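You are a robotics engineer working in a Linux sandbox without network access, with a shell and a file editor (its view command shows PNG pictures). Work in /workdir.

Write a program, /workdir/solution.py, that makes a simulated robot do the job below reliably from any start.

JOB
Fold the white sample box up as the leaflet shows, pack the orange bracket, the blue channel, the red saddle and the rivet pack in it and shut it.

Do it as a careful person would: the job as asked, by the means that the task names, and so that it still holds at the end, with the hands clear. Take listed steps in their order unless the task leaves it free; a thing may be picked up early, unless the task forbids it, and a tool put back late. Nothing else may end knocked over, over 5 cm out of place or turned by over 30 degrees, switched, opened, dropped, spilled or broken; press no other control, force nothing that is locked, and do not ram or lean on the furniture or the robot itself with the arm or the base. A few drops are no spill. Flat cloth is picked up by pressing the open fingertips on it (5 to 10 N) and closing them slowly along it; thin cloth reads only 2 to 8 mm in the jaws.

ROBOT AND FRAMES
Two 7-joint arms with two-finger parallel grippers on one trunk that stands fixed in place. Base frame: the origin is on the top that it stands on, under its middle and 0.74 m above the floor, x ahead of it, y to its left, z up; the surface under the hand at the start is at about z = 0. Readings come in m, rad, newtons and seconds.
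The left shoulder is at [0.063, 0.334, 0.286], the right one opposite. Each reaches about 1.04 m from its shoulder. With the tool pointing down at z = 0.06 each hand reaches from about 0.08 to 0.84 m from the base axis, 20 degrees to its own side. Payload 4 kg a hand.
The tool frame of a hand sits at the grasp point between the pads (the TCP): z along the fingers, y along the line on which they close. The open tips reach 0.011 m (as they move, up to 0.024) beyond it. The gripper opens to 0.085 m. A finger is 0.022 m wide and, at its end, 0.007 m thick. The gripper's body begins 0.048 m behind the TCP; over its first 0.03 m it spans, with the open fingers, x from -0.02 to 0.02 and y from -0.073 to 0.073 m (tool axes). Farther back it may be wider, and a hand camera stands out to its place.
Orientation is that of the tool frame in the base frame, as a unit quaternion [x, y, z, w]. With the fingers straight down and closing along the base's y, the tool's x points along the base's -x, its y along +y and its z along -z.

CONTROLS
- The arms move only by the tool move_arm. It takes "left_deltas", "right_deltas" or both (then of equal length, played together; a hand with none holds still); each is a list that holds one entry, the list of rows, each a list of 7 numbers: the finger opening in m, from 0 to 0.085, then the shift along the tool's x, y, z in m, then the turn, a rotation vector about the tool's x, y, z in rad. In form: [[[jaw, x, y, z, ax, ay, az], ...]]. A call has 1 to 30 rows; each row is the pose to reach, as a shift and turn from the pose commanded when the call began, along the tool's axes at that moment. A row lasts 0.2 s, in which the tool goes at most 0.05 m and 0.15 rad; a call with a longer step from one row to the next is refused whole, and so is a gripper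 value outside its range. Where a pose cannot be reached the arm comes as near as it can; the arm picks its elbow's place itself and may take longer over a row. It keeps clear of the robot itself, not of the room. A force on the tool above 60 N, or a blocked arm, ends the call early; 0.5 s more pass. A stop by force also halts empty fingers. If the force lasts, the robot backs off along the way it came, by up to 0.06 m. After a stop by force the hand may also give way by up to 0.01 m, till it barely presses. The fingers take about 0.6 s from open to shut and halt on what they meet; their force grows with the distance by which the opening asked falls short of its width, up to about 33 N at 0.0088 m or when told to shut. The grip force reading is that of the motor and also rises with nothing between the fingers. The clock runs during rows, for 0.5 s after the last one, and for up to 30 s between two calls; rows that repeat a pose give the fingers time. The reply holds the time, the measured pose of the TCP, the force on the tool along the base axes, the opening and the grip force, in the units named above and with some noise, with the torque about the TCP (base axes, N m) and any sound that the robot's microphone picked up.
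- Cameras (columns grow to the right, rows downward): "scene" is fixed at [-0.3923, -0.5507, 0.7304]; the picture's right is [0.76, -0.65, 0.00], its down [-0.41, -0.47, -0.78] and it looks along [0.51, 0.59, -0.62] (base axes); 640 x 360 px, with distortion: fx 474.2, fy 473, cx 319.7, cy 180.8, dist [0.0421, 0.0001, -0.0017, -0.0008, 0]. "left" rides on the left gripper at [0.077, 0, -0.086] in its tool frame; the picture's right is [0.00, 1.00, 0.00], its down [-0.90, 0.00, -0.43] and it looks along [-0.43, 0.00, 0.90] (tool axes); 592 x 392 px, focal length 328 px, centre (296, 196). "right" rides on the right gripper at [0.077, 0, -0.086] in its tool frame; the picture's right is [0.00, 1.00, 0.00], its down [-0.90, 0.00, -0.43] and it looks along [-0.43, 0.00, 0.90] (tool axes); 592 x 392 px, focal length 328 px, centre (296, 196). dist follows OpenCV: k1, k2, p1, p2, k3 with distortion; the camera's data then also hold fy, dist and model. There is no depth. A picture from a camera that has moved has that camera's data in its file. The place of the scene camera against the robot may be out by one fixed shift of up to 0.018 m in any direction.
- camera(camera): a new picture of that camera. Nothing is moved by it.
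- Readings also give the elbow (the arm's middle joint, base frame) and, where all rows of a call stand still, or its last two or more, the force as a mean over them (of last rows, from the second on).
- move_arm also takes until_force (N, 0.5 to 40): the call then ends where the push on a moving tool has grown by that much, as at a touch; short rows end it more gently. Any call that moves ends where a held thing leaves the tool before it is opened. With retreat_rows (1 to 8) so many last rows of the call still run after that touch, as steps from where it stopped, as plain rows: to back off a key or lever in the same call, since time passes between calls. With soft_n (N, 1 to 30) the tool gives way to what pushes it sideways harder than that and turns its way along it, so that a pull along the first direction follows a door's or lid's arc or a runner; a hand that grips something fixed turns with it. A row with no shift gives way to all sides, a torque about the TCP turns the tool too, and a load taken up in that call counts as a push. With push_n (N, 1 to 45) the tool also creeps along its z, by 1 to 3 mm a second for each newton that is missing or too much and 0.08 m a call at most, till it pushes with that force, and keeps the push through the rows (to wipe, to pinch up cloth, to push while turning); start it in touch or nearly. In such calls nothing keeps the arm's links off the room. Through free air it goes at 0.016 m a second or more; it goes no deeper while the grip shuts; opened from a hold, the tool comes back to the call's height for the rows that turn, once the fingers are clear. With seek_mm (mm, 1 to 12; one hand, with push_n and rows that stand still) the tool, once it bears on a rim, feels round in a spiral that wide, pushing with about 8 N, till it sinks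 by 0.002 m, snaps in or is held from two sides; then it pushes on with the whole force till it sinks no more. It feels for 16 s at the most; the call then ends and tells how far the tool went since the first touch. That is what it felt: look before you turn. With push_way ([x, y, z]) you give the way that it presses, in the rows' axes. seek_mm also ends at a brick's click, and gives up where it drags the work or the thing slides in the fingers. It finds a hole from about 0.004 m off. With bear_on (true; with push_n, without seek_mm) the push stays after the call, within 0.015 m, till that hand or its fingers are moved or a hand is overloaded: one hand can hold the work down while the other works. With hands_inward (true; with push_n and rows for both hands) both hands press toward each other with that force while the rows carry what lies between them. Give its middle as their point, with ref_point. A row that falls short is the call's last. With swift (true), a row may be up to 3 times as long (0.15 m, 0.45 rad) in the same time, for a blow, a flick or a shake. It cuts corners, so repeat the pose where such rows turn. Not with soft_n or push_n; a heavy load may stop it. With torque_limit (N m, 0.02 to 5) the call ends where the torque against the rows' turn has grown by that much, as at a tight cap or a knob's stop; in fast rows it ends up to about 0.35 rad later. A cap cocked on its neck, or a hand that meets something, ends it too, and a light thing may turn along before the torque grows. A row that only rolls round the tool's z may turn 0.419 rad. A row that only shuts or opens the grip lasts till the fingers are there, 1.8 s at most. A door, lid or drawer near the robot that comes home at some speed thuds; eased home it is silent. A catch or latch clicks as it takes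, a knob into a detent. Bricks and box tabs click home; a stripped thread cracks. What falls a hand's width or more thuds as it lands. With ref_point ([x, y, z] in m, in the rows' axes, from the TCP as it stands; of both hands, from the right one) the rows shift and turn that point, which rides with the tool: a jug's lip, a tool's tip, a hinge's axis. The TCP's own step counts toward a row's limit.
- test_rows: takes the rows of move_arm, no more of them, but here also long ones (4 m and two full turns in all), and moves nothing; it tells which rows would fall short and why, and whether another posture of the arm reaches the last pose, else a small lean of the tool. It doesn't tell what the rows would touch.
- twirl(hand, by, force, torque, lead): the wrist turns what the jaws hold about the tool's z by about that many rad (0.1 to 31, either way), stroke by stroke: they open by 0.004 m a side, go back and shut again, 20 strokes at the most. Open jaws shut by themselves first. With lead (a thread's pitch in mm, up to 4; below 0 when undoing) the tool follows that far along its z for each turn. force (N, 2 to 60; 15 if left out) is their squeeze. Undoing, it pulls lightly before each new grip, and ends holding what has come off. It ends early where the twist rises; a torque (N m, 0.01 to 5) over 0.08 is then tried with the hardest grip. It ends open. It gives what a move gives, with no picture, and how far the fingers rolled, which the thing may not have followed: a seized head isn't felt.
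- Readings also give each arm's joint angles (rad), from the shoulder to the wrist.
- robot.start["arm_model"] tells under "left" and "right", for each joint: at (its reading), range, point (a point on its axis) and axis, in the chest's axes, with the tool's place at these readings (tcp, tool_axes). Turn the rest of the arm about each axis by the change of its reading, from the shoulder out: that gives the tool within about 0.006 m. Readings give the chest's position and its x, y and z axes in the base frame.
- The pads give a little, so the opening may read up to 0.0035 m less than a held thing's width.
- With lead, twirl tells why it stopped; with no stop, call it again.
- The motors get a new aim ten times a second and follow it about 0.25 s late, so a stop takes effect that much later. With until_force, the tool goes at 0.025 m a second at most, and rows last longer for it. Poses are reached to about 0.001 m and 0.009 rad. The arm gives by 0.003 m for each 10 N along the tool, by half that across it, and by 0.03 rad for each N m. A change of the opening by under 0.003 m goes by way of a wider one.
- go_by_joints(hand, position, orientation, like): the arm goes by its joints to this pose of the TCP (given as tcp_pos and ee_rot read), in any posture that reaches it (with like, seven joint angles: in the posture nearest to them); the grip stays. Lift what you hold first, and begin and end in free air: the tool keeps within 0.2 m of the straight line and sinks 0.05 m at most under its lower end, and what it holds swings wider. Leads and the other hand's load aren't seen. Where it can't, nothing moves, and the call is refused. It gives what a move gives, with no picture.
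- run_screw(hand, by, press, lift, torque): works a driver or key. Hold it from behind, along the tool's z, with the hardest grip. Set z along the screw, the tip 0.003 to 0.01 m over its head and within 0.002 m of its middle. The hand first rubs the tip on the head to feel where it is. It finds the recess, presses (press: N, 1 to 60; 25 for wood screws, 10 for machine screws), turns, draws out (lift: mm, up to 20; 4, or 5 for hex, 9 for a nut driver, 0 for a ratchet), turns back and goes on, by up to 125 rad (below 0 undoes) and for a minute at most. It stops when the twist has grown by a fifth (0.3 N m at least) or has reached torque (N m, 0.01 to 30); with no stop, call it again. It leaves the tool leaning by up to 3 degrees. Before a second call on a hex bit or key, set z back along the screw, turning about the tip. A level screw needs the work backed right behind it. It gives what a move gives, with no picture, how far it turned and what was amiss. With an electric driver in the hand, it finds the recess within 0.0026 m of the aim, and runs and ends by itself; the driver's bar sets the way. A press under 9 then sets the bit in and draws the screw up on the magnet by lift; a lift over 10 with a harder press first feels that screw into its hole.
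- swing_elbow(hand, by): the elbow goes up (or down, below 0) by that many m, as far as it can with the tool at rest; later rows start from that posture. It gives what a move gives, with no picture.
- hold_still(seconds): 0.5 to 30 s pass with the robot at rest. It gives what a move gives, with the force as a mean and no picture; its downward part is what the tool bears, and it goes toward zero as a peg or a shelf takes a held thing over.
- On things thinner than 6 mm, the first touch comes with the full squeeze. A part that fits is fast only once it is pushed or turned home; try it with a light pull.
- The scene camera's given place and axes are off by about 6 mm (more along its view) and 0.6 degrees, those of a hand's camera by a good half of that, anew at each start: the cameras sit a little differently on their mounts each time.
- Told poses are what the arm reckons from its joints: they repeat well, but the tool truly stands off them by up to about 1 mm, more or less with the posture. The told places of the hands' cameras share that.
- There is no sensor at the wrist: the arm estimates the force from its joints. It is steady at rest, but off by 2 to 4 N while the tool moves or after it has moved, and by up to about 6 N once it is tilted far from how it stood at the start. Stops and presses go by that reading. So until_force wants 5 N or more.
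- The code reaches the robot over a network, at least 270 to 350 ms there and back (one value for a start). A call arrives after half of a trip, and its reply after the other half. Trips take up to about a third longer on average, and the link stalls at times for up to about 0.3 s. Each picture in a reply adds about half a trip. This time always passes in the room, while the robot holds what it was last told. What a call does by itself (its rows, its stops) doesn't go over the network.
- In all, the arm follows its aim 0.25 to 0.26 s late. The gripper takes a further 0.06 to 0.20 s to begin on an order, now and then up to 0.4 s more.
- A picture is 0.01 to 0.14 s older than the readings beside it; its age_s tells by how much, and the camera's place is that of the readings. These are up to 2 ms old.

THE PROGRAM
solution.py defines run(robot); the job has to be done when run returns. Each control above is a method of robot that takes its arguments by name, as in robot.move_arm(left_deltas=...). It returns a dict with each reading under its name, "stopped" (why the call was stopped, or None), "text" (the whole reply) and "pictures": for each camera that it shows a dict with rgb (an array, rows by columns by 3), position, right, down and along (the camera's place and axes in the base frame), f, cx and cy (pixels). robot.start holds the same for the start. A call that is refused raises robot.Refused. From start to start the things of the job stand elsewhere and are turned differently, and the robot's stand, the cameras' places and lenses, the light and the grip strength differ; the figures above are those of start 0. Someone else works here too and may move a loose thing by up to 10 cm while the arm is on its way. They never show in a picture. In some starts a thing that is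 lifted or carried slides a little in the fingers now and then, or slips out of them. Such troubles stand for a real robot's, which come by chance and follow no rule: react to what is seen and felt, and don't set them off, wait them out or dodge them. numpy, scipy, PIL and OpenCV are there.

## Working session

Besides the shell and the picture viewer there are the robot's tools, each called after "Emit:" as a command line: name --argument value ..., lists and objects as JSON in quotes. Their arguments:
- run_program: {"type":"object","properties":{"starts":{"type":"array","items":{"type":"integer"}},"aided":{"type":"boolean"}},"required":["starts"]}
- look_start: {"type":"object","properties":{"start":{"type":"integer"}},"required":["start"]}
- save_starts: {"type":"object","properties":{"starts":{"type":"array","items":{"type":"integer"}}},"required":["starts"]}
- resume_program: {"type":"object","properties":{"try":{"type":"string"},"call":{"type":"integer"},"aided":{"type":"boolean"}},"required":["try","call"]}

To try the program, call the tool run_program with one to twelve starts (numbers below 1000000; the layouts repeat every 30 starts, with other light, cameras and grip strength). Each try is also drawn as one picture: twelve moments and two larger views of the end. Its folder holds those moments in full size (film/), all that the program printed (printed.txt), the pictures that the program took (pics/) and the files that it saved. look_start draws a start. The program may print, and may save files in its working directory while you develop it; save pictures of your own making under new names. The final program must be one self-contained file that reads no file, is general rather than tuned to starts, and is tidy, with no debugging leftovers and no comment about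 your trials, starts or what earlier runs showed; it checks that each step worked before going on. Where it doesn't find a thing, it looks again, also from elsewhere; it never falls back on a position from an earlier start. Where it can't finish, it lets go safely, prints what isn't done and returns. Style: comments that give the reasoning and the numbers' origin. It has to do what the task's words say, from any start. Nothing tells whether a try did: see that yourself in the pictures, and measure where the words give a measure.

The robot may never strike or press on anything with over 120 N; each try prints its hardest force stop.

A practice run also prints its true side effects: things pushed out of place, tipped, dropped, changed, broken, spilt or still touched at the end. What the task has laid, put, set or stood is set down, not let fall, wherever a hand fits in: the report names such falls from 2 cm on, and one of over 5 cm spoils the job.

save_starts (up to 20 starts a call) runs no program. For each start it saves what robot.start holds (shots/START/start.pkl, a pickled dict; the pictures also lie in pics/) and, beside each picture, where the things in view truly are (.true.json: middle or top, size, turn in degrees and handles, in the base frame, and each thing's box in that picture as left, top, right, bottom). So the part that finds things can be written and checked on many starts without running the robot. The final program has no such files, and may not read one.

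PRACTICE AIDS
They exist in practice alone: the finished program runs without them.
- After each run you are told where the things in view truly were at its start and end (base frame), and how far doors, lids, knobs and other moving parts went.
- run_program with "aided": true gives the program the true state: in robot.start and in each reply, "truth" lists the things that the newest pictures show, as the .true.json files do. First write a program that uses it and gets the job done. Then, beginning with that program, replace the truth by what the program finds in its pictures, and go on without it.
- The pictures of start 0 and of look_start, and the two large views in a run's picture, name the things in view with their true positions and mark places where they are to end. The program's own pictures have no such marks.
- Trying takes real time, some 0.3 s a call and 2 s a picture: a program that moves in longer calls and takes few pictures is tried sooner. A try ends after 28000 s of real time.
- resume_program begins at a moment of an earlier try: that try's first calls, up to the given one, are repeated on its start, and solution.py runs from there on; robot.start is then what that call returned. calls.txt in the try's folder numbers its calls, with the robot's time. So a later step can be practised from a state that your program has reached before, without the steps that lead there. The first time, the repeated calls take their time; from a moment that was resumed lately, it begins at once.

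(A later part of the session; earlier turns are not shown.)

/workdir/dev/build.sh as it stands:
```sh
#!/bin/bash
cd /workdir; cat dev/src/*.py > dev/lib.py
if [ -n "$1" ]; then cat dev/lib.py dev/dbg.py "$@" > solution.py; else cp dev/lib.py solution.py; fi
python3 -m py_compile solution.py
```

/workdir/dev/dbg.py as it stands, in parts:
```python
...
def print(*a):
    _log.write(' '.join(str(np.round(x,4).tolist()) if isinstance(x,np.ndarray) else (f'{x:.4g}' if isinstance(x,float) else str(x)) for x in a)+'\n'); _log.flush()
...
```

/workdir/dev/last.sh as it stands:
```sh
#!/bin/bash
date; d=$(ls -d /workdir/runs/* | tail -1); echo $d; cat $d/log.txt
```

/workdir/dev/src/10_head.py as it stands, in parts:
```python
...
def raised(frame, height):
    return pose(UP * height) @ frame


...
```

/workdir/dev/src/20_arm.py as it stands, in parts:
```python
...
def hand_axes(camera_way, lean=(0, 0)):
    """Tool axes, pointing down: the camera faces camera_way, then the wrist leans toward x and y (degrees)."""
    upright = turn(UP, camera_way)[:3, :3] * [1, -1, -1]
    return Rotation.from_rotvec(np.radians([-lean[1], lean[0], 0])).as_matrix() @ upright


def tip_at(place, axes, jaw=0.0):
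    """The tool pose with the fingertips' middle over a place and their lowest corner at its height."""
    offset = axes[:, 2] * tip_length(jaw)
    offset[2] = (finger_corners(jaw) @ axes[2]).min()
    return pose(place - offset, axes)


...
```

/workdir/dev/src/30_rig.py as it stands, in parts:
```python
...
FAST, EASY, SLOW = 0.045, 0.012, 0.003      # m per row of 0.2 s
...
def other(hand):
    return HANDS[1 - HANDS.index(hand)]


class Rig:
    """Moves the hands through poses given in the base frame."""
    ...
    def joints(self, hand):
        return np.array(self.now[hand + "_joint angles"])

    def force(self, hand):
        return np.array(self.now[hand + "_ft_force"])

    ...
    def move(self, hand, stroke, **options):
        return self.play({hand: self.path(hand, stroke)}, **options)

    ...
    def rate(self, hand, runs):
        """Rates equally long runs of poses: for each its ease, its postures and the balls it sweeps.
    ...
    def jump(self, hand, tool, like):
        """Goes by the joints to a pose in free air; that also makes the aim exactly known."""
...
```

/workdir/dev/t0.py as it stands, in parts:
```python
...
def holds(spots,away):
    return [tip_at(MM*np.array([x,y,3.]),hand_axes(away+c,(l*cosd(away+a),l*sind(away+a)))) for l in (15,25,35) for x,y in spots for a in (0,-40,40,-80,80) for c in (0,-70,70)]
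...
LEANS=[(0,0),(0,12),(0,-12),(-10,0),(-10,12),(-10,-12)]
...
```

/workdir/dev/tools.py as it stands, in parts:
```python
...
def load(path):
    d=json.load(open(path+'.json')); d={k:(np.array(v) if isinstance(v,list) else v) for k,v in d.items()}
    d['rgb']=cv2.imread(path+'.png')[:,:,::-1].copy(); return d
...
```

```bash
cd /workdir; cat dev/src/30_rig.py dev/src/40_box.py dev/src/50_strokes.py
```

```text
# ---------------------------------------------------------------- moving the hands

FAST, EASY, SLOW = 0.045, 0.012, 0.003      # m per row of 0.2 s
AMPLE = 0.03                                # m of room round an arm that needs no more thought


def other(hand):
    return HANDS[1 - HANDS.index(hand)]


class Rig:
    """Moves the hands through poses given in the base frame."""

    def __init__(self, robot):
        self.robot = robot
        self.now = robot.start
        chest = np.array(robot.start["chest position"])
        self.arms = {h: Arm(robot.start["arm_model"][h], chest) for h in HANDS}
        self.aim = {h: self.tool(h) for h in HANDS}
        self.jaw = {h: float(np.clip(self.width(h), 0, OPEN)) for h in HANDS}
        self.room = np.array([[0.0, 0.0, -9.0, 0.0]])      # balls for what stands on the table
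        self.clicks = 0

    def tool(self, hand):
        return pose(self.now[hand + "_tcp_pos"], Rotation.from_quat(self.now[hand + "_ee_rot"]).as_matrix())

    def joints(self, hand):
        return np.array(self.now[hand + "_joint angles"])

    def force(self, hand):
        return np.array(self.now[hand + "_ft_force"])

    def width(self, hand):
        return self.now[hand + "_width"]

    def wait(self, seconds):
        self.now = self.robot.hold_still(seconds=seconds)

    def play(self, paths, **options):
        """Runs rows of (pose, jaw), a list for each moving hand; tells whether a touch ended them."""
        count = max(len(path) for path in paths.values())
        paths = {h: path + path[-1:] * (count - len(path)) for h, path in paths.items()}
        first = 0
        while first < count:
            rows = {h: self.rows(h, path[first:first + 30]) for h, path in paths.items()}
            n = min(len(r) for r in rows.values())
            self.now = self.robot.move_arm(**{h + "_deltas": [r[:n]] for h, r in rows.items()}, **options)
            first += n
            for h, path in paths.items():
                self.aim[h], self.jaw[h] = path[first - 1]
            short = "out of reach" in self.now["text"]
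            if short or self.now["stopped"]:
                # The robot then counts its next rows from where the hand has got to.
                for h in paths:
                    self.aim[h] = self.tool(h)
                if short or "until_force" not in options:
                    raise Trouble(self.now["stopped"] or "a pose is out of reach")
                return True
        return False

    def rows(self, hand, path):
        """The first part of a path as rows, as far as a rotation vector tells its turn clearly."""
        rows = []
        for tool, jaw in path:
            step = np.linalg.inv(self.aim[hand]) @ tool
            spin = Rotation.from_matrix(step[:3, :3]).as_rotvec()
            if np.linalg.norm(spin) > 2.9:
                break
            rows.append([float(jaw), *step[:3, 3].tolist(), *spin.tolist()])
        return rows

    def path(self, hand, stroke):
        """Rows through a stroke: a list of (pose, jaw, m per row)."""
        rows, last, last_jaw = [], self.aim[hand], self.jaw[hand]
        for tool, jaw, pace in stroke:
            leg = between(last, tool, pace, min(0.14, pace * 15))
            rows += zip(leg, np.linspace(last_jaw, jaw, len(leg) + 1)[1:])
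            last, last_jaw = tool, jaw
        return rows

    def move(self, hand, stroke, **options):
        return self.play({hand: self.path(hand, stroke)}, **options)

    def grip(self, hand, jaw):
        self.play({hand: [(self.aim[hand], jaw)] * 3})

    def clearance(self, hand, balls):
        """The room between an arm and the mast, the arms' feet and what stands around."""
        fixed = np.vstack([MAST_BALLS, self.arms[other(hand)].foot, self.room])
        return np.minimum(gap(balls, fixed), gap(balls[..., :len(HAND_BALLS), :], self.arms[hand].foot))

    def rate(self, hand, runs):
        """Rates equally long runs of poses: for each its ease, its postures and the balls it sweeps.

        Ease is 0 at the very limit and 1 with 0.4 rad to the joints' ends and 30 mm of room.
        """
        arm, runs = self.arms[hand], np.asarray(runs)
        q = arm.postures(runs.reshape(-1, 4, 4)).reshape(-1, *runs.shape[:2], 7)
        ease = np.minimum(arm.leeway(q).min(2) / 0.4, 1)
        ease[np.abs(np.diff(q, axis=2)).max((2, 3), initial=0) > 3] = -1      # a joint would pass its end
        best = (ease - np.abs(arm.SWIVELS)[:, None] / 500).argmax(0), np.arange(len(runs))
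        balls = arm.balls(q[best])
        ease = np.minimum(ease[best], self.clearance(hand, balls).min(1) / AMPLE)
        return ease, q[best], balls.reshape(len(runs), -1, 4)

    def rest(self, hand):
        """A pose and posture out of the way: high, in front of the arm's own shoulder."""
        side = np.sign(self.arms[hand].shoulder[1])
        tool = tip_at(np.array([0.38, 0.36 * side, 0.22]), hand_axes(0))
        return tool, self.rate(hand, [[tool]])[1][0, 0]

    def way_room(self, moves, floor):
        """The least room on the way through (hand, (pose, posture)) moves made by the joints."""
        q, room = {h: self.joints(h) for h in HANDS}, np.inf
        for hand, (_, goal) in moves:
            balls = self.arms[hand].balls(np.linspace(q[hand], goal, 16)[1:])
            still = self.arms[other(hand)].balls(q[other(hand)])
            room = min(room, self.clearance(hand, balls).min(), gap(balls, still).min(),
                       (balls[..., 2] - balls[..., 3]).min() - floor)
            q[hand] = goal
        return room

    def travel(self, goals, floor):
        """Takes hands to their (pose, posture) above the height floor, making way for each other."""
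        plans = [list(order) for order in itertools.permutations(goals.items())]
        detours = [[(h, self.rest(h)) for h in order] for n in (0, 1, 2) for order in itertools.permutations(HANDS, n)]
        plan = max((detour + plan for detour in detours for plan in plans),
                   key=lambda moves: min(self.way_room(moves, floor), 0.015) - 0.002 * len(moves))
        for hand, (tool, like) in plan:
            self.jump(hand, tool, like)

    def jump(self, hand, tool, like):
        """Goes by the joints to a pose in free air; that also makes the aim exactly known."""
        try:
            self.now = self.robot.go_by_joints(hand=hand, position=tool[:3, 3].tolist(), like=like.tolist(),
                                               orientation=Rotation.from_matrix(tool[:3, :3]).as_quat().tolist())
        except self.robot.Refused as why:
            raise Trouble(f"the {hand} arm finds no way: {why}") from None
        self.aim[hand] = self.tool(hand) if self.now["stopped"] else tool
        if self.now["stopped"]:
            raise Trouble(self.now["stopped"])


# ---------------------------------------------------------------- the box
HALF = 1.5
EAR_AT = 55.7


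# ---------------------------------------------------------------- strokes
# A stroke is a list of (tool pose, jaw, pace). Those below are given in a crease's frame: origin
# on the table under the crease, x outward over the flat panel, z up; lengths are in mm.

def face_at(x, y, z, axes):
    """The shut fingers with their inward-facing side at x and their lowest corner at z."""
    tool = tip_at(MM * np.array([x, y, z]), axes)
    tool[0, 3] += MM * x - apply(tool, finger_corners()[::2])[:, 0].min()
    return tool


def bite(axes, y, length, start, end, squeeze):
    """Presses the fingers' narrow side on a panel's edge and carries it up from start to end degrees.

    The fingers are too blunt to get under the card, so friction has to lift it. The arm gives
    about 0.5 mm for each newton, so a squeeze of 6.5 mm makes the 12 N that a flat edge needs;
    the steeper the panel, the less it takes.
    """
    def edge(angle):
        return length * cosd(angle) + HALF * sind(angle) - squeeze * np.interp(angle, (25, 60), (1, 0.2))
    stroke = [(face_at(length + 5, y, 6, axes), 0, EASY), (face_at(length + 5, y, -0.6, axes), 0, SLOW),
              (face_at(edge(start), y, -0.4, axes), 0, SLOW), (face_at(edge(start), y, -0.4, axes), 0, SLOW)]
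    return stroke + [(face_at(edge(a), y, length * (sind(a) - sind(start)), axes), 0, SLOW)
                     for a in np.linspace(start, end, int((end - start) * length / 160) + 1)[1:]]


def press_over(axes, y, radius, angles):
    """Leads the fingers' lower edge over the back of a panel that is past upright."""
    return [(face_at(radius * cosd(a) + HALF * sind(a), y, HALF + radius * sind(a) - HALF * cosd(a), axes), 0, SLOW)
            for a in angles]


def ear_sweep(axes, end, side_angle, angles):
    """Leads the shut fingers round an ear's crease, on its outer face, in its side wall's frame."""
    wall = turn((0, -1, 0), side_angle, (0, 0, HALF * MM))
    stroke = []
    for angle in angles:
        ear = wall @ turn((end, 0, 0), angle, MM * np.array([0, end * EAR_AT, HALF]))
        point, inward = apply(ear, MM * np.array([12, end * (EAR_AT + 32), 0])), ear[:3, 2]
        tool = tip_at(point, axes)
        # A leaning finger meets the ear's upper edge, 20 mm higher, before its tip touches.
        corners = apply(tool, np.vstack([finger_corners(), finger_corners()[1::2] - UP * 0.014]))
        tool[:3, 3] -= inward * ((corners - point) @ inward).max()
        stroke.append((tool, 0, 2 * SLOW))
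    return stroke
```

```bash
cd /workdir; cat dev/dbg.py dev/t0.py dev/t.py dev/tools.py
```

```text
# ---- dev only
import json,pickle,time as _time
_log=open('log.txt','w')
def print(*a):
    _log.write(' '.join(str(np.round(x,4).tolist()) if isinstance(x,np.ndarray) else (f'{x:.4g}' if isinstance(x,float) else str(x)) for x in a)+'\n'); _log.flush()
SH={'left side':'LS','right side':'RS','left front ear':'LF','right front ear':'RF','left back ear':'LB','right back ear':'RB','front wall':'FW','wall top':'WT','inner wall':'IW','back wall':'BW','lid':'LID','lid flap':'FL','left lid wing':'LW','right lid wing':'RW'}
TRUTH={}
class Spy:
    def __init__(s,r): s.r=r; s.start=r.start; s.Refused=r.Refused; s.n=0; s.pics=[]
    def __getattr__(s,name):
        def f(**kw):
            s.n+=1
            r=getattr(s.r,name)(**kw)
            if name=='camera':
                s.pics.append((s.n,kw['camera'],r['pictures'][kw['camera']],r.get('truth'),getattr(s,'last',None)))
                for t in r.get('truth') or []: TRUTH[t['name']]=t
            elif name!='test_rows':
                s.last={k:v for k,v in r.items() if k not in('pictures','text','truth')}
                ex=[l for l in r['text'].split('\n') if not l.startswith(('left_','right_','chest','time','stops so far')) and 'joints allow' not in l]
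                if ex: print(f'   [{s.n} {name}]',' / '.join(ex)[:400])
            return r
        return f
def state(robot,tag='',cams=('scene',)):
    T={}
    for cam in cams:
        r=robot.camera(camera=cam); T.update({t['name']:t for t in r['truth']})
    b=T.get('white sample box',{})
    print(f'#{robot.n}',tag,'|',b.get('centre'),b.get('yaw'),b.get('tilt'),' '.join(f"{v}={T['white sample box '+k]['now']:.0f}" for k,v in SH.items() if 'white sample box '+k in T and abs(T['white sample box '+k]['now'])>0.9))
    return T
def rep(g,tag,hands=HANDS):
    print('  ',tag,*[f"{h[0]} e={((g.tool(h)-g.aim[h])[:3,3]*1000).round(1).tolist()} F={g.force(h).tolist()} w={g.width(h)}" for h in hands])
def run(robot):
    robot=Spy(robot)
    if 'arm_model' not in robot.start: robot.start['arm_model']=ARM_MODEL
    for t in robot.start.get('truth') or []: TRUTH[t['name']]=t
    try: test(robot)
    except Exception:
        import traceback; print(traceback.format_exc()[-900:])
    finally: pickle.dump(robot.pics,open('pics.pkl','wb'))
ARM_MODEL={'left': {'at': [0.62308, 0.49323, -0.02653, 1.39015, 0.01326, 1.25873, 2.49111], 'range': [[-3.05433, 3.05433], [-2.19911, 2.19911], [-3.05433, 3.05433], [0.03491, 2.53073], [-3.05433, 3.05433], [-2.04204, 2.04204], [-3.05433, 3.05433]], 'point': [[0.06, 0.33, -0.1283], [0.0631, 0.3344, 0.0], [0.1477, 0.2814, 0.1853], [0.2248, 0.2182, 0.3707], [0.3788, 0.093, 0.3068], [0.4589, 0.0318, 0.2742], [0.4587, 0.0317, 0.1068]], 'axis': [[0.0, 0.0, -1.0], [0.5836, 0.812, 0.0], [0.3844, -0.2763, 0.8808], [0.6024, 0.7981, -0.0126], [0.7572, -0.5764, -0.3072], [0.6057, 0.7957, 0.0001], [-0.0001, 0.0003, -1.0]], 'slides': [False, False, False, False, False, False, False], 'tcp': [0.4587, 0.0317, -0.0353], 'tool_axes': [[-1.0, 0.0002, 0.0001], [0.0002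, 1.0, 0.0003], [-0.0001, 0.0003, -1.0]]}, 'right': {'at': [-0.88244, 0.7477, -1.61111, 1.72892, 0.75136, 1.48248, 2.31588], 'range': [[-3.05433, 3.05433], [-2.19911, 2.19911], [-3.05433, 3.05433], [0.03491, 2.53073], [-3.05433, 3.05433], [-2.04204, 2.04204], [-3.05433, 3.05433]], 'point': [[0.06, -0.33, -0.1283], [0.0558, -0.3334, 0.0], [0.1418, -0.4479, 0.1543], [0.2295, -0.555, 0.3129], [0.3671, -0.3989, 0.2988], [0.4386, -0.3213, 0.2894], [0.4385, -0.3213, 0.1219]], 'axis': [[0.0, 0.0, 1.0], [0.7723, 0.6353, 0.0], [-0.432, 0.5251, -0.7332], [-0.4965, 0.5402, 0.6794], [-0.6754, -0.7321, 0.0885], [-0.735, 0.6781, -0.0007], [-0.0003, 0.0007, 1.0]], 'slides': [False, False, False, False, False, False, False], 'tcp': [0.4385, -0.3214, -0.0201], 'tool_axes': [[-1.0, 0.0, -0.0003], [0.0, 1.0, -0.0007], [0.0003, -0.0007, -1.0]]}}
PIVOTS={'':('centre',0,0),' back wall':('pivot',59,0),' front wall':('pivot',-59,0),' left side':('pivot',0,96.5),' right side':('pivot',0,-96.5)}
def true_box(T):
    A=[];B=[]
    for k,(f,u,v) in PIVOTS.items():
        if 'white sample box'+k in T: A.append([u/1000,v/1000]); B.append(T['white sample box'+k][f][:2])
    A=np.array(A);B=np.array(B); a,b=A-A.mean(0),B-B.mean(0)
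    t=np.degrees(np.arctan2((a[:,0]*b[:,1]-a[:,1]*b[:,0]).sum(),(a*b).sum())) if len(A)>2 else T['white sample box']['yaw']+90
    F=on_table(0,0,t); F[:2,3]=B.mean(0)-F[:2,:2]@A.mean(0); return F
def crease(u,v,way): return on_table(u*MM,v*MM,way)
def placed(F,stroke): return [(F@t,j,p) for t,j,p in stroke]
def hover(tool,h): return raised(tool,max(0,h+0.03-tool[2,3]))
def keys(stroke,top,n=4):
    t=[stroke[i][0] for i in np.linspace(0,len(stroke)-1,n).astype(int)]
    return [hover(t[0],top)]+t+[hover(t[-1],top)]
def holds(spots,away):
    return [tip_at(MM*np.array([x,y,3.]),hand_axes(away+c,(l*cosd(away+a),l*sind(away+a)))) for l in (15,25,35) for x,y in spots for a in (0,-40,40,-80,80) for c in (0,-70,70)]
def pair(g,F,works,hs,top=0.09):
    W=F@np.array([keys(w,top) for w in works]); H=F@np.array([[hover(t,top),t] for t in hs])
    best=None
    for h in HANDS:
        e,q,b=g.rate(h,W); e2,q2,b2=g.rate(other(h),H)
        s=np.minimum(np.minimum(e[:,None],e2),gap(b[:,None],b2[None])/AMPLE)
        i,j=np.unravel_index((s-0.1*np.arange(len(e))[:,None]/len(e)-0.1*np.arange(len(e2))/len(e2)).argmax(),s.shape)
        if best is None or s[i,j]>best[0]: best=(s[i,j],h,i,H[j,1],{h:(W[i,0],q[i,0]),other(h):(H[j,0],q2[j,0])})
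    print('pair',best[:3],best[3][:3,2])
    return best
def begin(g,F,works,hs,top=0.09):
    s,h,i,hold,goals=pair(g,F,works,hs,top)
    if s<0: raise Trouble('no plan')
    g.travel(goals,top-0.04)
    g.move(other(h),[(raised(hold,0.008),0,FAST/2),(raised(hold,-0.0045),0,SLOW)])
    return h,i
def leave(g,hands=HANDS,top=0.09):
    for h in hands: g.move(h,[(hover(g.aim[h],top),g.jaw[h],FAST/2)])
LEANS=[(0,0),(0,12),(0,-12),(-10,0),(-10,12),(-10,-12)]
def do_side(g,robot,B,s,wait):
    F=B@crease(0,96.5*s,90*s)
    opts=[(hand_axes(c,l),y) for l in LEANS for y in (0,30,-30) for c in (0,180)]
    last=lambda a,y:bite(a,y,39,16,90,3)+press_over(a,y,27,np.linspace(90,133,9))
    h,i=begin(g,F,[last(*o) for o in opts],holds([(-100,0),(-100,25),(-100,-25)],180)); a,y=opts[i]
    for st in (bite(a,y,39,0,24,6.5),bite(a,y,39,6,44,4.5)):
        g.move(h,placed(F,st)); rep(g,'bite')
    g.move(h,placed(F,last(a,y))); g.wait(wait); rep(g,'over',[h]); state(robot,'over',[h])
    g.move(h,placed(F,press_over(a,y,27,np.linspace(133,90,5))+[(face_at(20,y,27,a),0,SLOW)]))
    leave(g,[h,other(h)])
    return true_box(state(robot,'side done'))
def do_ear(g,robot,B,s,end,over,wait):
    F=B@crease(0,96.5*s,90*s)
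    opts=[hand_axes(c,l) for l in [(0,0),(0,12),(0,-12),(-12,0),(12,0)] for c in range(0,360,45)]
    st=lambda a:ear_sweep(a,end,80,np.linspace(-20,over,18))
    h,i=begin(g,F,[st(o) for o in opts],holds([(-140,0),(-140,25),(-140,-25)],180)); a=opts[i]
    s0=placed(F,st(a)); g.move(h,[(s0[0][0],0,EASY)]+s0); g.wait(wait); rep(g,'ear',[h]); state(robot,f'ear over {over} {wait}',[other(h),'scene'])
    g.move(h,s0[:7:-1])
    leave(g,[h,other(h)])
    return true_box(state(robot,'ear done'))
def test(robot):
    g=Rig(robot); B=true_box(state(robot))
    g.play({h:[(g.aim[h],0)]*3 for h in HANDS})
    B=do_side(g,robot,B,-1,30)
    B=do_side(g,robot,B,1,8)
    for s,end,over,wait in ((-1,1,145,8),(-1,-1,150,8),(1,1,150,3),(1,-1,145,8)):
        B=do_ear(g,robot,B,s,end,over,wait)
    print(g.now['time'])
import cv2,json,numpy as np
def load(path):
    d=json.load(open(path+'.json')); d={k:(np.array(v) if isinstance(v,list) else v) for k,v in d.items()}
    d['rgb']=cv2.imread(path+'.png')[:,:,::-1].copy(); return d
def proj(c,P):
    d=np.asarray(P,float)-c['position']; z=d@c['along']; x=d@c['right']/z; y=d@c['down']/z
    if 'dist' in c:
        k1,k2,p1,p2,k3=c['dist']; r=x*x+y*y; g=1+k1*r+k2*r*r+k3*r**3
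        x,y=x*g+2*p1*x*y+p2*(r+2*x*x),y*g+p1*(r+2*y*y)+2*p2*x*y
    return np.stack([c['cx']+c['f']*x,c['cy']+c.get('fy',c['f'])*y],-1)
```

View /workdir/start0/pics/000_scene.png

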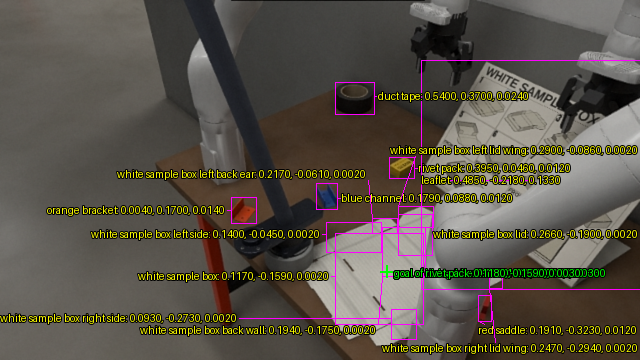

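```bash
cd /workdir; ls runs; ls runs/015_start3; cat runs/015_start3/log.txt; cat dev/boxposes.json | head -c 2500; python3 -c "
import json
d=json.load(open('shots/3/pics/000_scene.true.json'))
print(json.dumps(d)[:5000])"
```

```text
003_start24
004_start3
005_start3
006_start3
007_start3
008_start3
009_start3
010_start3
011_start3
012_start3
013_start12
014_start12
015_start3
calls.txt
film
film.png
log.txt
pics
pics.pkl
printed.txt
solution.py
#1  | [0.256, -0.02, 0.002] 83 0 
pair (np.float64(1.0), 'left', np.int64(4)) [0.0339, 0.2566, -0.9659]
   bite l e=[-0.3, -0.0, 0.3] F=[0.8, -0.5, -0.4] w=0.0 r e=[-0.3, -1.3, 2.1] F=[0.9, -2.1, 9.3] w=0.0
   bite l e=[0.2, 0.2, -0.4] F=[-1.0, 0.1, -0.7] w=0.0 r e=[-0.2, -1.0, 2.1] F=[1.1, -1.6, 8.9] w=0.0
   over l e=[0.4, 0.3, -0.0] F=[-0.2, -0.1, 0.1] w=0.0
#11 over | [0.255, -0.023, 0.002] 81 0 
#15 side done | [0.255, -0.023, 0.002] 81 0 
pair (np.float64(1.0), 'left', np.int64(6)) [0.5427, -0.1856, -0.8192]
Traceback (most recent call last):
  File "solution.py", line 416, in run
    try: test(robot)
         ~~~~^^^^^^^
  File "solution.py", line 480, in test
    B=do_side(g,robot,B,1,8)
  File "solution.py", line 460, in do_side
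    h,i=begin(g,F,[last(*o) for o in opts],holds([(-100,0),(-100,25),(-100,-25)],180)); a,y=opts[i]
        ~~~~~^^^^^^^^^^^^^^^^^^^^^^^^^^^^^^^^^^^^^^^^^^^^^^^^^^^^^^^^^^^^^^^^^^^^^^^^^
  File "solution.py", line 450, in begin
    g.travel(goals,top-0.04)
    ~~~~~~~~^^^^^^^^^^^^^^^^
  File "solution.py", line 315, in travel
    self.jump(hand, tool, like)
    ~~~~~~~~~^^^^^^^^^^^^^^^^^^
  File "solution.py", line 323, in jump
    raise Trouble(f"the {hand} arm finds no way: {why}") from None
<run_path>.Trouble: the right arm finds no way: it found no way there; nothing moved

{"0": [0.11688450065051713, -0.15917774818768365, -0.20446283394018963], "1": [0.20930242951442996, -0.0026567419116849756, -2.9197565192203148], "2": [0.14581055214902522, 0.003151684981409663, -0.1591951694168712], "3": [0.2556594850363194, -0.01992964410797259, 3.011199822526954], "4": [0.14499695381360617, 0.08809320972160292, -3.08935161613957], "5": [0.12739707879559217, -0.004111073076077363, -0.08238863313950594], "6": [0.12203238883874545, -0.1627907705481186, -0.2622108514790758], "7": [0.23078018336924044, -0.01103430541811631, 3.019367265819631], "8": [0.117934658869046, -0.16684774666212568, -0.03500085017404749], "9": [0.22440704196439093, 0.09694352359530871, 2.8107034317742756], "10": [0.16261280021544422, -0.05477633418865693, 0.22307490272905287], "11": [0.13885339052961732, -0.022687769860423906, 0.14714820498377815], "12": [0.16052030122042213, 0.08738310572367672, -2.7582443999947026], "13": [0.1261978198283304, 0.16214992461811775, -0.17645644938756977], "14": [0.24022739095484713, 0.10066967866553977, 3.0056585144245216], "15": [0.10125420732391194, -0.17069749594985653, -1.9700935086521585], "16": [0.18976781215106803, 0.05036563073233542, -3.102639769838374], "17": [0.22613836165240706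, 0.10182295557414504, -3.017374894029995], "18": [0.19603025998574544, 0.08128724828252544, 2.894542283818694], "19": [0.14284953679513213, 0.03825520528440154, -0.2859159374012619], "20": [0.13511499956258077, 0.07831181648788567, 0.1656657686221235], "21": [0.1597156485391652, 0.09369600816313049, 2.790325857857758], "22": [0.11992808143800592, -0.1587748567057189, 0.09894656028854905], "23": [0.1492804548706922, -0.05952841316605541, 0.03497260172132735], "24": [0.1531227734603528, -0.0702649498336608, -0.04411154834375498], "25": [0.1232990872796612, 0.0753789566320206, 0.06022074507678594], "26": [0.20012193174999632, 0.1108062484613865, -2.9847923931072122], "27": [0.13682557514838622, -0.09713270664487027, 0.12971749321377699], "28": [0.16767203904248434, 0.11875863559774158, -2.9476817192366704], "29": [0.19894336536228263, 0.1457154813860913, 2.956080407766595]}{"time_s": 0.0, "things": [{"name": "white sample box", "centre": [0.256, -0.02, 0.002], "size": [0.193, 0.118, 0.003], "yaw": 83.0, "tilt": 0, "foot_top_z": [0.0, 0.003], "box": [283, 180, 375, 252]}, {"name": "orange bracket", "centre": [0.185, -0.377, 0.014], "size": [0.05, 0.032, 0.028], "yaw": -85.0, "tilt": 0, "foot_top_z": [0.0, 0.028], "box": [190, 297, 212, 324]}, {"name": "white sample box inside", "top": [0.254, -0.02, 0.003], "size": [0.166, 0.081], "yaw": 83.0}, {"name": "blue channel", "centre": [0.055, -0.24, 0.012], "size": [0.06, 0.03, 0.024], "yaw": -4.0, "tilt": 0, "foot_top_z": [0.0, 0.024], "box": [184, 218, 214, 246]}, {"name": "red saddle", "centre": [0.157, 0.201, 0.012], "size": [0.03, 0.056, 0.024], "yaw": -139.0, "tilt": 0, "foot_top_z": [0.0, 0.024], "box": [339, 138, 353, 155]}, {"name": "rivet pack", "centre": [0.337, -0.237, 0.012], "size": [0.055, 0.034, 0.024], "yaw": 158.0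, "tilt": 0, "foot_top_z": [0.0, 0.024], "box": [288, 278, 317, 312]}, {"name": "white sample box inner wall", "centre": [0.379, -0.036, 0.002], "handles": [[0.39, -0.037, 0.002]], "moves": "turns", "axis": [-0.13, -0.99, 0.0], "pivot": [0.36, -0.034, 0.002], "now": 0.0, "shut_open": [90.0, 0.0], "box": [338, 214, 402, 272]}, {"name": "white sample box wall top", "centre": [0.357, -0.033, 0.002], "moves": "turns", "axis": [-0.13, -0.99, 0.0], "pivot": [0.353, -0.033, 0.002], "now": -0.0, "shut_open": [90.0, 0.0], "box": [336, 213, 390, 263]}, {"name": "white sample box front wall", "centre": [0.334, -0.03, 0.002], "moves": "turns", "axis": [-0.13, -0.99, 0.0], "pivot": [0.314, -0.028, 0.002], "now": -0.0, "shut_open": [90.0, 0.0], "box": [321, 203, 389, 262]}, {"name": "white sample box right front ear", "centre": [0.35, 0.085, 0.002], "handles": [[0.367, 0.078, 0.002]], "moves": "turns", "axis": [-0.13, -0.99, 0.0], "pivot": [0.326, 0.089, 0.002], "now": 0.0, "shut_open": [90.0, 0.0], "box": [375, 194, 398, 213]}, {"name": "white sample box left front ear", "centre": [0.32, -0.145, 0.002], "handles": [[0.339, -0.14, 0.002]], "moves": "turns", "axis": [-0.13, -0.99, 0.0], "pivot": [0.296, -0.143, 0.002], "now": 0.0, "shut_open": [90.0, 0.0], "box": [308, 252, 337, 272]}, {"name": "white sample box right side", "centre": [0.271, 0.095, 0.002], "moves": "turns", "axis": [0.99, -0.13, 0.0], "pivot": [0.268, 0.076, 0.002], "now": 0.0, "shut_open": [90.0, 0.0], "box": [339, 173, 384, 202]}, {"name": "white sample box left side", "centre": [0.241, -0.135, 0.002], "moves": "turns", "axis": [-0.99, 0.13, 0.0], "pivot": [0.243, -0.116, 0.002], "now": 0.0, "shut_open": [90.0, 0.0], "box": [271, 224, 320, 262]}, {"name": "white sample box back wall", "centre": [0.178, -0.01, 0.002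], "moves": "turns", "axis": [0.13, 0.99, 0.0], "pivot": [0.197, -0.012, 0.002], "now": -0.0, "shut_open": [90.0, 0.0], "box": [271, 173, 337, 224]}, {"name": "white sample box right back ear", "centre": [0.193, 0.105, 0.002], "handles": [[0.177, 0.103, 0.002]], "moves": "turns", "axis": [0.13, 0.99, 0.0], "pivot": [0.216, 0.103, 0.002], "now": 0.0, "shut_open": [90.0, 0.0], "box": [326, 166, 348, 180]}, {"name": "white sample box left back ear", "centre": [0.163, -0.125, 0.002], "handles": [[0.148, -0.115, 0.002]], "moves": "turns", "axis": [0.13, 0.99, 0.0], "pivot": [0.185, -0.129, 0.002], "now": 0.0, "shut_open": [90.0, 0.0], "box": [261, 214, 283, 234]}]}
```

```bash
cd /workdir; sed -i 's/s.n=0; s.pics=\[\]/s.n=0; s.pics=[]; s.last=None/' dev/dbg.py
python3 - <<'E'
s=open('dev/t0.py').read()
s=s.replace("""        if best is None or s[i,j]>best[0]: best=(s[i,j],h,i,H[j,1],{h:(W[i,0],q[i,0]),other(h):(H[j,0],q2[j,0])})
""","""        val=s[i,j]-0.1*i/len(e)-0.1*j/len(e2)+(W[i,1,1,3]-H[j,1,1,3])*np.sign(g.arms[h].shoulder[1])*2
        if best is None or val>bv: bv=val; best=(s[i,j],h,i,H[j,1],{h:(W[i,0],q[i,0]),other(h):(H[j,0],q2[j,0])})
""")
s=s.replace("""    g.move(other(h),[(raised(hold,0.008),0,FAST/2),(raised(hold,-0.0045),0,SLOW)])
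""","""    press(g,other(h),hold,25)
""")
s=s.replace("def begin(","""def press(g,h,touch,newtons):
    g.move(h,[(raised(touch,0.006),0,FAST/2)]); f0=g.force(h)[2]; depth=0.006
    for k in range(3):
        g.move(h,[(raised(touch,-depth),0,SLOW)]); f=g.force(h)[2]-f0
        print('   press',depth,f,g.force(h))
        if f>newtons-3: return
        depth+=(newtons-f)*0.0003
def begin(""")
s=s.replace("for l in LEANS for y in (0,30,-30) for c in (0,180)","for l in LEANS for y in (0,) for c in (0,180)").replace("holds([(-100,0),(-100,25),(-100,-25)],180)","holds([(-100,0)],180)")
open('dev/t0.py','w').write(s)
E
dev/build.sh dev/t0.py dev/t.py
```

```text
(no output)
```

Emit:
run_program --starts '[3]' --aided true

```text
start 3: the program ran to its end; ended at 90 s after 18 calls; force stops 0; side effects: none; picture: runs/016_start3/film.png
truly, at the start (base frame, m): white sample box middle [0.256, -0.02, 0.002], turned 83.0 degrees; orange bracket middle [0.185, -0.377, 0.014], turned -85.0 degrees; white sample box inside top [0.254, -0.02, 0.003], turned 83.0 degrees; blue channel middle [0.055, -0.24, 0.012], turned -4.0 degrees; red saddle middle [0.157, 0.201, 0.012], turned -139.0 degrees; rivet pack middle [0.337, -0.237, 0.012], turned 158.0 degrees; white sample box inner wall middle [0.379, -0.036, 0.002], turned to 0.0 degrees (shut 90.0, open 0.0); white sample box wall top middle [0.357, -0.033, 0.002], turned to -0.0 degrees (shut 90.0, open 0.0); white sample box front wall middle [0.334, -0.03, 0.002], turned to -0.0 degrees (shut 90.0, open 0.0); white sample box right front ear middle [0.35, 0.085, 0.002], turned to 0.0 degrees (shut 90.0, open 0.0); white sample box left front ear middle [0.32, -0.145, 0.002], turned to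 0.0 degrees (shut 90.0, open 0.0); white sample box right side middle [0.271, 0.095, 0.002], turned to 0.0 degrees (shut 90.0, open 0.0); white sample box left side middle [0.241, -0.135, 0.002], turned to 0.0 degrees (shut 90.0, open 0.0); white sample box back wall middle [0.178, -0.01, 0.002], turned to -0.0 degrees (shut 90.0, open 0.0); white sample box right back ear middle [0.193, 0.105, 0.002], turned to 0.0 degrees (shut 90.0, open 0.0); white sample box left back ear middle [0.163, -0.125, 0.002], turned to 0.0 degrees (shut 90.0, open 0.0)
truly, at the end (base frame, m): white sample box middle [0.256, -0.02, 0.002], turned 83.0 degrees; orange bracket middle [0.185, -0.377, 0.014], turned -85.0 degrees; white sample box inside top [0.254, -0.02, 0.003], turned 83.0 degrees; blue channel middle [0.055, -0.24, 0.012], turned -4.0 degrees; red saddle middle [0.157, 0.201, 0.012], turned -139.0 degrees; rivet pack middle [0.337, -0.237, 0.012], turned 158.0 degrees; white sample box right side middle [0.269, 0.08, 0.021], turned to 77.3 degrees (shut 90.0, open 0.0); white sample box right back ear middle [0.191, 0.09, 0.02], turned to 0.0 degrees (shut 90.0, open 0.0); white sample box right front ear middle [0.348, 0.069, 0.02], turned to 0.0 degrees (shut 90.0, open 0.0); white sample box front wall middle [0.334, -0.031, 0.002], turned to 0.0 degrees (shut 90.0, open 0.0); white sample box back wall middle [0.177, -0.01, 0.002], turned to 0.1 degrees (shut 90.0, open 0.0); white sample box wall top middle [0.356, -0.034, 0.002], turned to -0.0 degrees (shut 90.0, open 0.0); white sample box left side middle [0.241, -0.136, 0.002], turned to 0.1 degrees (shut 90.0, open 0.0); white sample box inner wall middle [0.379, -0.036, 0.002], turned to -0.0 degrees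 (shut 90.0, open 0.0); white sample box left front ear middle [0.32, -0.146, 0.002], turned to 0.0 degrees (shut 90.0, open 0.0); white sample box left back ear middle [0.163, -0.125, 0.002], turned to 0.1 degrees (shut 90.0, open 0.0)
truly, parts that move: white sample box inner wall turns from 90 (shut) to 0 (open) degrees: 0 at the start, 0 to 0 on the way, -0 at the end; white sample box wall top turns from 90 (shut) to 0 (open) degrees: -0 at the start, -0 to -0 on the way, -0 at the end; white sample box front wall turns from 90 (shut) to 0 (open) degrees: -0 at the start, -0 to -0 on the way, 0 at the end; white sample box right front ear turns from 90 (shut) to 0 (open) degrees: 0 at the start, 0 to 0 on the way, 0 at the end; white sample box left front ear turns from 90 (shut) to 0 (open) degrees: 0 at the start, 0 to 0 on the way, 0 at the end; white sample box right side turns from 90 (shut) to 0 (open) degrees: 0 at the start, 0 to 130.1 on the way, 77.3 at the end; white sample box left side turns from 90 (shut) to 0 (open) degrees: 0 at the start, 0 to 0.1 on the way, 0.1 at the end; white sample box back wall turns from 90 (shut) to 0 (open) degrees: -0 at the start, -0 to 0.1 on the way, 0.1 at the end
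```

```bash
/workdir/dev/last.sh
```

```text
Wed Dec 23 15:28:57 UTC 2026
/workdir/runs/016_start3
#1  | [0.256, -0.02, 0.002] 83 0 
pair (np.float64(1.0), 'left', np.int64(0)) [-0.308, 0.4839, -0.8192]
   press 0.006 11.8 [2.4, -0.4, 11.5]
   press 0.00996 22.1 [2.0, -1.5, 21.8]
   bite l e=[0.3, 5.4, -1.4] F=[2.5, 10.4, -0.9] w=0.0 r e=[-0.4, -0.8, 6.9] F=[1.9, -3.3, 21.0] w=0.0
   bite l e=[0.1, 2.6, -1.2] F=[-0.4, 5.7, -0.7] w=0.0 r e=[-0.4, -0.8, 6.9] F=[2.0, -3.5, 20.6] w=0.0
   over l e=[0.3, 0.3, 0.5] F=[0.3, 2.3, 1.9] w=0.0
#13 over | [0.256, -0.02, 0.002] 83 0 RS=130
#17 side done | [0.256, -0.02, 0.002] 83 0 RS=77
pair (np.float64(0.9683458005879126), 'right', np.int64(2)) [-0.0545, -0.4191, -0.9063]
Traceback (most recent call last):
  File "solution.py", line 416, in run
    try: test(robot)
         ~~~~^^^^^^^
  File "solution.py", line 488, in test
    B=do_side(g,robot,B,1,8)
  File "solution.py", line 468, in do_side
    h,i=begin(g,F,[last(*o) for o in opts],holds([(-100,0)],180)); a,y=opts[i]
        ~~~~~^^^^^^^^^^^^^^^^^^^^^^^^^^^^^^^^^^^^^^^^^^^^^^^^^^^^
  File "solution.py", line 458, in begin
    g.travel(goals,top-0.04)
    ~~~~~~~~^^^^^^^^^^^^^^^^
  File "solution.py", line 315, in travel
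    self.jump(hand, tool, like)
    ~~~~~~~~~^^^^^^^^^^^^^^^^^^
  File "solution.py", line 323, in jump
    raise Trouble(f"the {hand} arm finds no way: {why}") from None
<run_path>.Trouble: the right arm finds no way: it found no way there; nothing moved
```

```bash
cd /workdir; cat runs/016_start3/calls.txt | cut -c1-260; python3 - <<'E'
import pickle,numpy as np
p=pickle.load(open('runs/016_start3/pics.pkl','rb'))
print(p[-1][4])
E
```

```text
1 0.3 s camera
2 2.8 s move_arm
3 13.3 s go_by_joints
4 24.4 s go_by_joints
5 26.1 s move_arm
6 27.8 s move_arm
7 29.2 s move_arm
8 35.4 s move_arm
9 40.3 s move_arm
10 47.2 s move_arm
11 49.9 s move_arm
12 80.8 s hold_still
13 81.1 s camera
14 85.4 s move_arm
15 87.2 s move_arm
16 89.1 s move_arm
17 89.5 s camera
{'stopped': None, 'time': 89.1, 'left_tcp_pos': [0.2718, 0.1067, 0.12], 'left_ee_rot': [0.751, 0.66, 0.0, 0.0], 'left_ft_force': [-0.3, -0.2, -1.3], 'left_moment': [-0.12, -0.03, 0.13], 'left_width': 0.0, 'left_grip_force': 20.5, 'left_joint angles': [-1.435, -0.761, -1.677, 2.197, -0.901, 1.065, -1.176], 'left_elbow': [0.0078, 0.0399, 0.5861], 'right_tcp_pos': [0.2619, -0.0356, 0.1205], 'right_ee_rot': [-0.629, 0.718, 0.295, 0.047], 'right_ft_force': [1.1, -1.2, -1.2], 'right_moment': [0.04, -0.09, 0.02], 'right_width': 0.0, 'right_grip_force': 21.3, 'right_joint angles': [-0.326, 0.892, -1.216, 2.192, -2.677, -0.501, 0.358], 'right_elbow': [0.3641, -0.443, 0.555], "right joints allow a turn about the tool's z of": [3.665, -3.491], 'chest position': [0.0001, 0.0, 0.2858], 'chest axes': [[1.0, 0.0, 0.0], [0.0, 1.0, 0.0], [0.0, 0.0, 1.0]]}
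```

View /workdir/runs/016_start3/film.png

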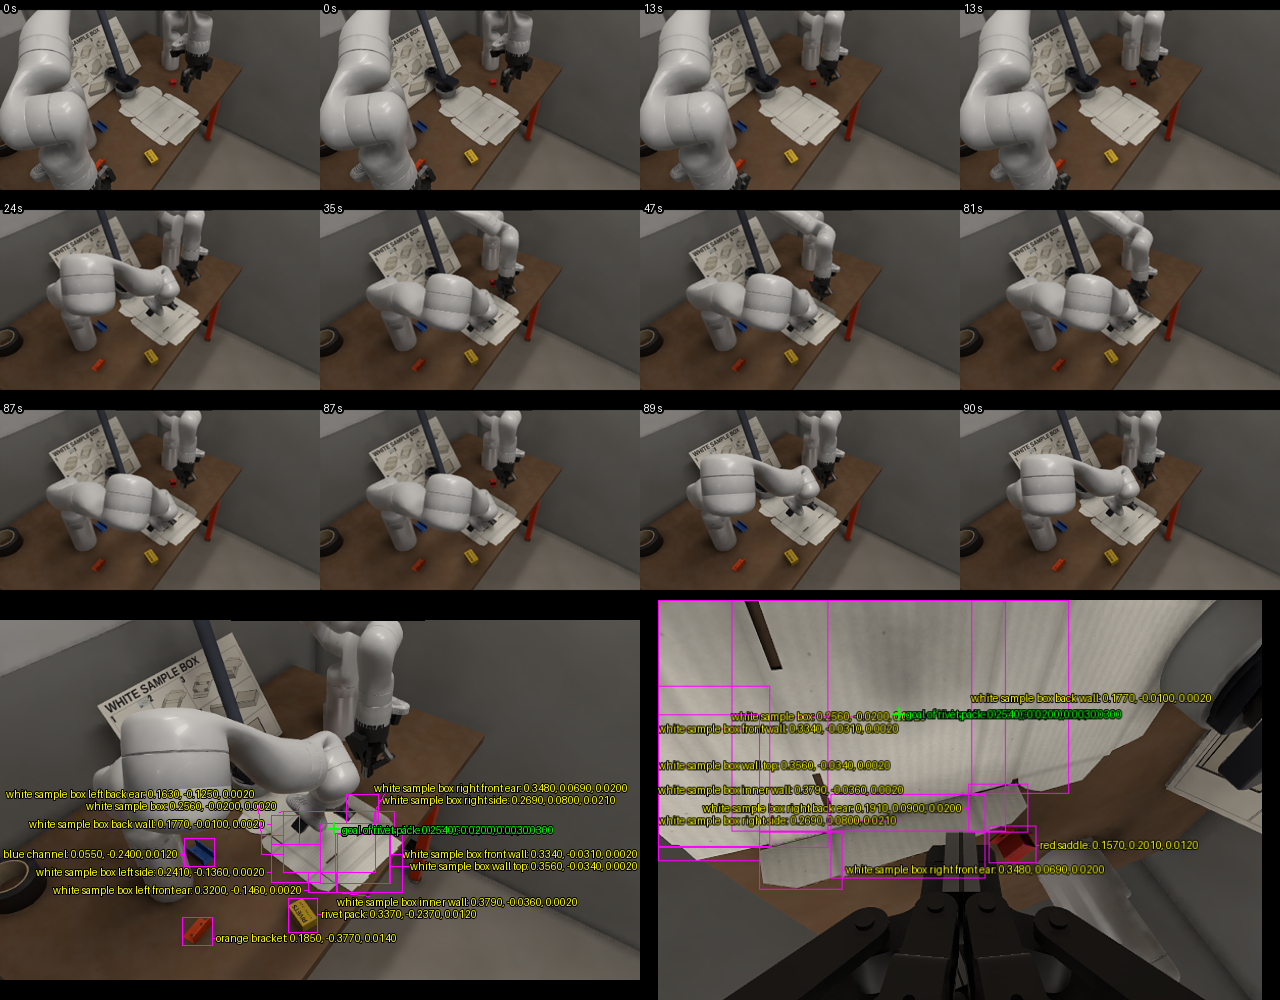

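```bash
cd /workdir; cat > dev/t.py <<'E'
def test(robot):
    g=Rig(robot)
    def go(h,tool):
        e,q,b=g.rate(h,[[tool]])
        t=g.now['time']
        try:
            g.jump(h,tool,q[0,0]); print(h,'ease',e[0],'like',q[0,0].round(2),'got',g.joints(h).round(2),'dt',g.now['time']-t)
        except Trouble as ex: print(h,'like',q[0,0].round(2),ex)
    def mv(h,tool):
        e,q,b=g.rate(h,[[tool]]); t=g.now['time']
        try:
            g.move(h,[(tool,0,FAST)]); print('   rows',h,'model',q[0,0].round(2),'got',g.joints(h).round(2),g.now[h+'_elbow'],'dt',g.now['time']-t)
        except Trouble as ex: print(h,ex,g.joints(h).round(2))
    P=lambda x,y,z,c,l=(0,0):tip_at(np.array([x,y,z]),hand_axes(c,l))
    print(g.joints('left'),g.joints('right'))
    go('left',P(.27,.12,.1,-90)); mv('left',P(.27,.12,.05,-90)); mv('left',P(.27,.12,.1,-90)); mv('left',P(.27,.12,.1,0)); mv('left',P(.27,.12,.1,60)); mv('left',P(.2,.05,.1,0,(0,25)));mv('left',P(.27,.12,.1,-90)); mv('left',P(.38,.36,.2,0))
    go('right',P(.27,-.12,.1,90)); mv('right',P(.27,-.12,.05,90)); mv('right',P(.27,-.12,.1,0)); go('right',P(.27,-.12,.1,0)); go('right',P(.27,-.12,.1,-60));go('right',P(.25,-.02,.1,0,(20,-25))); go('right',P(.27,-.12,.1,90)); mv('right',P(.38,-.36,.2,0)); go('right',P(.38,-.36,.2,0)); go('left',P(.38,.36,.2,0))
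E
dev/build.sh dev/t0.py dev/t.py
```

```text
(no output)
```

Emit:
run_program --starts '[3]' --aided true

```text
start 3: the program ran to its end; ended at 81 s after 18 calls; force stops 0; side effects: none; picture: runs/017_start3/film.png
truly, at the start (base frame, m): white sample box middle [0.256, -0.02, 0.002], turned 83.0 degrees; orange bracket middle [0.185, -0.377, 0.014], turned -85.0 degrees; white sample box inside top [0.254, -0.02, 0.003], turned 83.0 degrees; blue channel middle [0.055, -0.24, 0.012], turned -4.0 degrees; red saddle middle [0.157, 0.201, 0.012], turned -139.0 degrees; rivet pack middle [0.337, -0.237, 0.012], turned 158.0 degrees; white sample box inner wall middle [0.379, -0.036, 0.002], turned to 0.0 degrees (shut 90.0, open 0.0); white sample box wall top middle [0.357, -0.033, 0.002], turned to -0.0 degrees (shut 90.0, open 0.0); white sample box front wall middle [0.334, -0.03, 0.002], turned to -0.0 degrees (shut 90.0, open 0.0); white sample box right front ear middle [0.35, 0.085, 0.002], turned to 0.0 degrees (shut 90.0, open 0.0); white sample box left front ear middle [0.32, -0.145, 0.002], turned to 0.0 degrees (shut 90.0, open 0.0); white sample box right side middle [0.271, 0.095, 0.002], turned to 0.0 degrees (shut 90.0, open 0.0); white sample box left side middle [0.241, -0.135, 0.002], turned to 0.0 degrees (shut 90.0, open 0.0); white sample box back wall middle [0.178, -0.01, 0.002], turned to -0.0 degrees (shut 90.0, open 0.0); white sample box right back ear middle [0.193, 0.105, 0.002], turned to 0.0 degrees (shut 90.0, open 0.0); white sample box left back ear middle [0.163, -0.125, 0.002], turned to 0.0 degrees (shut 90.0, open 0.0)
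truly, at the end (base frame, m): white sample box middle [0.256, -0.02, 0.002], turned 83.0 degrees; orange bracket middle [0.185, -0.377, 0.014], turned -85.0 degrees; white sample box inside top [0.254, -0.02, 0.003], turned 83.0 degrees; blue channel middle [0.055, -0.24, 0.012], turned -4.0 degrees; red saddle middle [0.157, 0.201, 0.012], turned -139.0 degrees; rivet pack middle [0.337, -0.237, 0.012], turned 158.0 degrees; white sample box left front ear middle [0.32, -0.145, 0.002], turned to 0.0 degrees (shut 90.0, open 0.0); white sample box left side middle [0.241, -0.135, 0.002], turned to 0.0 degrees (shut 90.0, open 0.0); white sample box right front ear middle [0.35, 0.085, 0.002], turned to 0.0 degrees (shut 90.0, open 0.0); white sample box right side middle [0.271, 0.095, 0.002], turned to 0.0 degrees (shut 90.0, open 0.0); white sample box right back ear middle [0.193, 0.105, 0.002], turned to 0.0 degrees (shut 90.0, open 0.0); white sample box left back ear middle [0.163, -0.125, 0.002], turned to 0.0 degrees (shut 90.0, open 0.0); white sample box inner wall middle [0.379, -0.036, 0.002], turned to 0.0 degrees (shut 90.0, open 0.0); white sample box wall top middle [0.357, -0.033, 0.002], turned to -0.0 degrees (shut 90.0, open 0.0); white sample box front wall middle [0.334, -0.03, 0.002], turned to -0.0 degrees (shut 90.0, open 0.0); white sample box right lid wing middle [0.116, 0.105, 0.002], turned to 0.0 degrees (shut 90.0, open 0.0)
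truly, parts that move: white sample box inner wall turns from 90 (shut) to 0 (open) degrees: 0 at the start, 0 to 0 on the way, 0 at the end; white sample box wall top turns from 90 (shut) to 0 (open) degrees: -0 at the start, -0 to -0 on the way, -0 at the end; white sample box front wall turns from 90 (shut) to 0 (open) degrees: -0 at the start, -0 to -0 on the way, -0 at the end; white sample box right front ear turns from 90 (shut) to 0 (open) degrees: 0 at the start, 0 to 0 on the way, 0 at the end; white sample box left front ear turns from 90 (shut) to 0 (open) degrees: 0 at the start, 0 to 0 on the way, 0 at the end; white sample box right side turns from 90 (shut) to 0 (open) degrees: 0 at the start, 0 to 0 on the way, 0 at the end; white sample box left side turns from 90 (shut) to 0 (open) degrees: 0 at the start, 0 to 0 on the way, 0 at the end; white sample box back wall turns from 90 (shut) to 0 (open) degrees: -0 at the start, -0 to -0 on the way, -0 at the end
```

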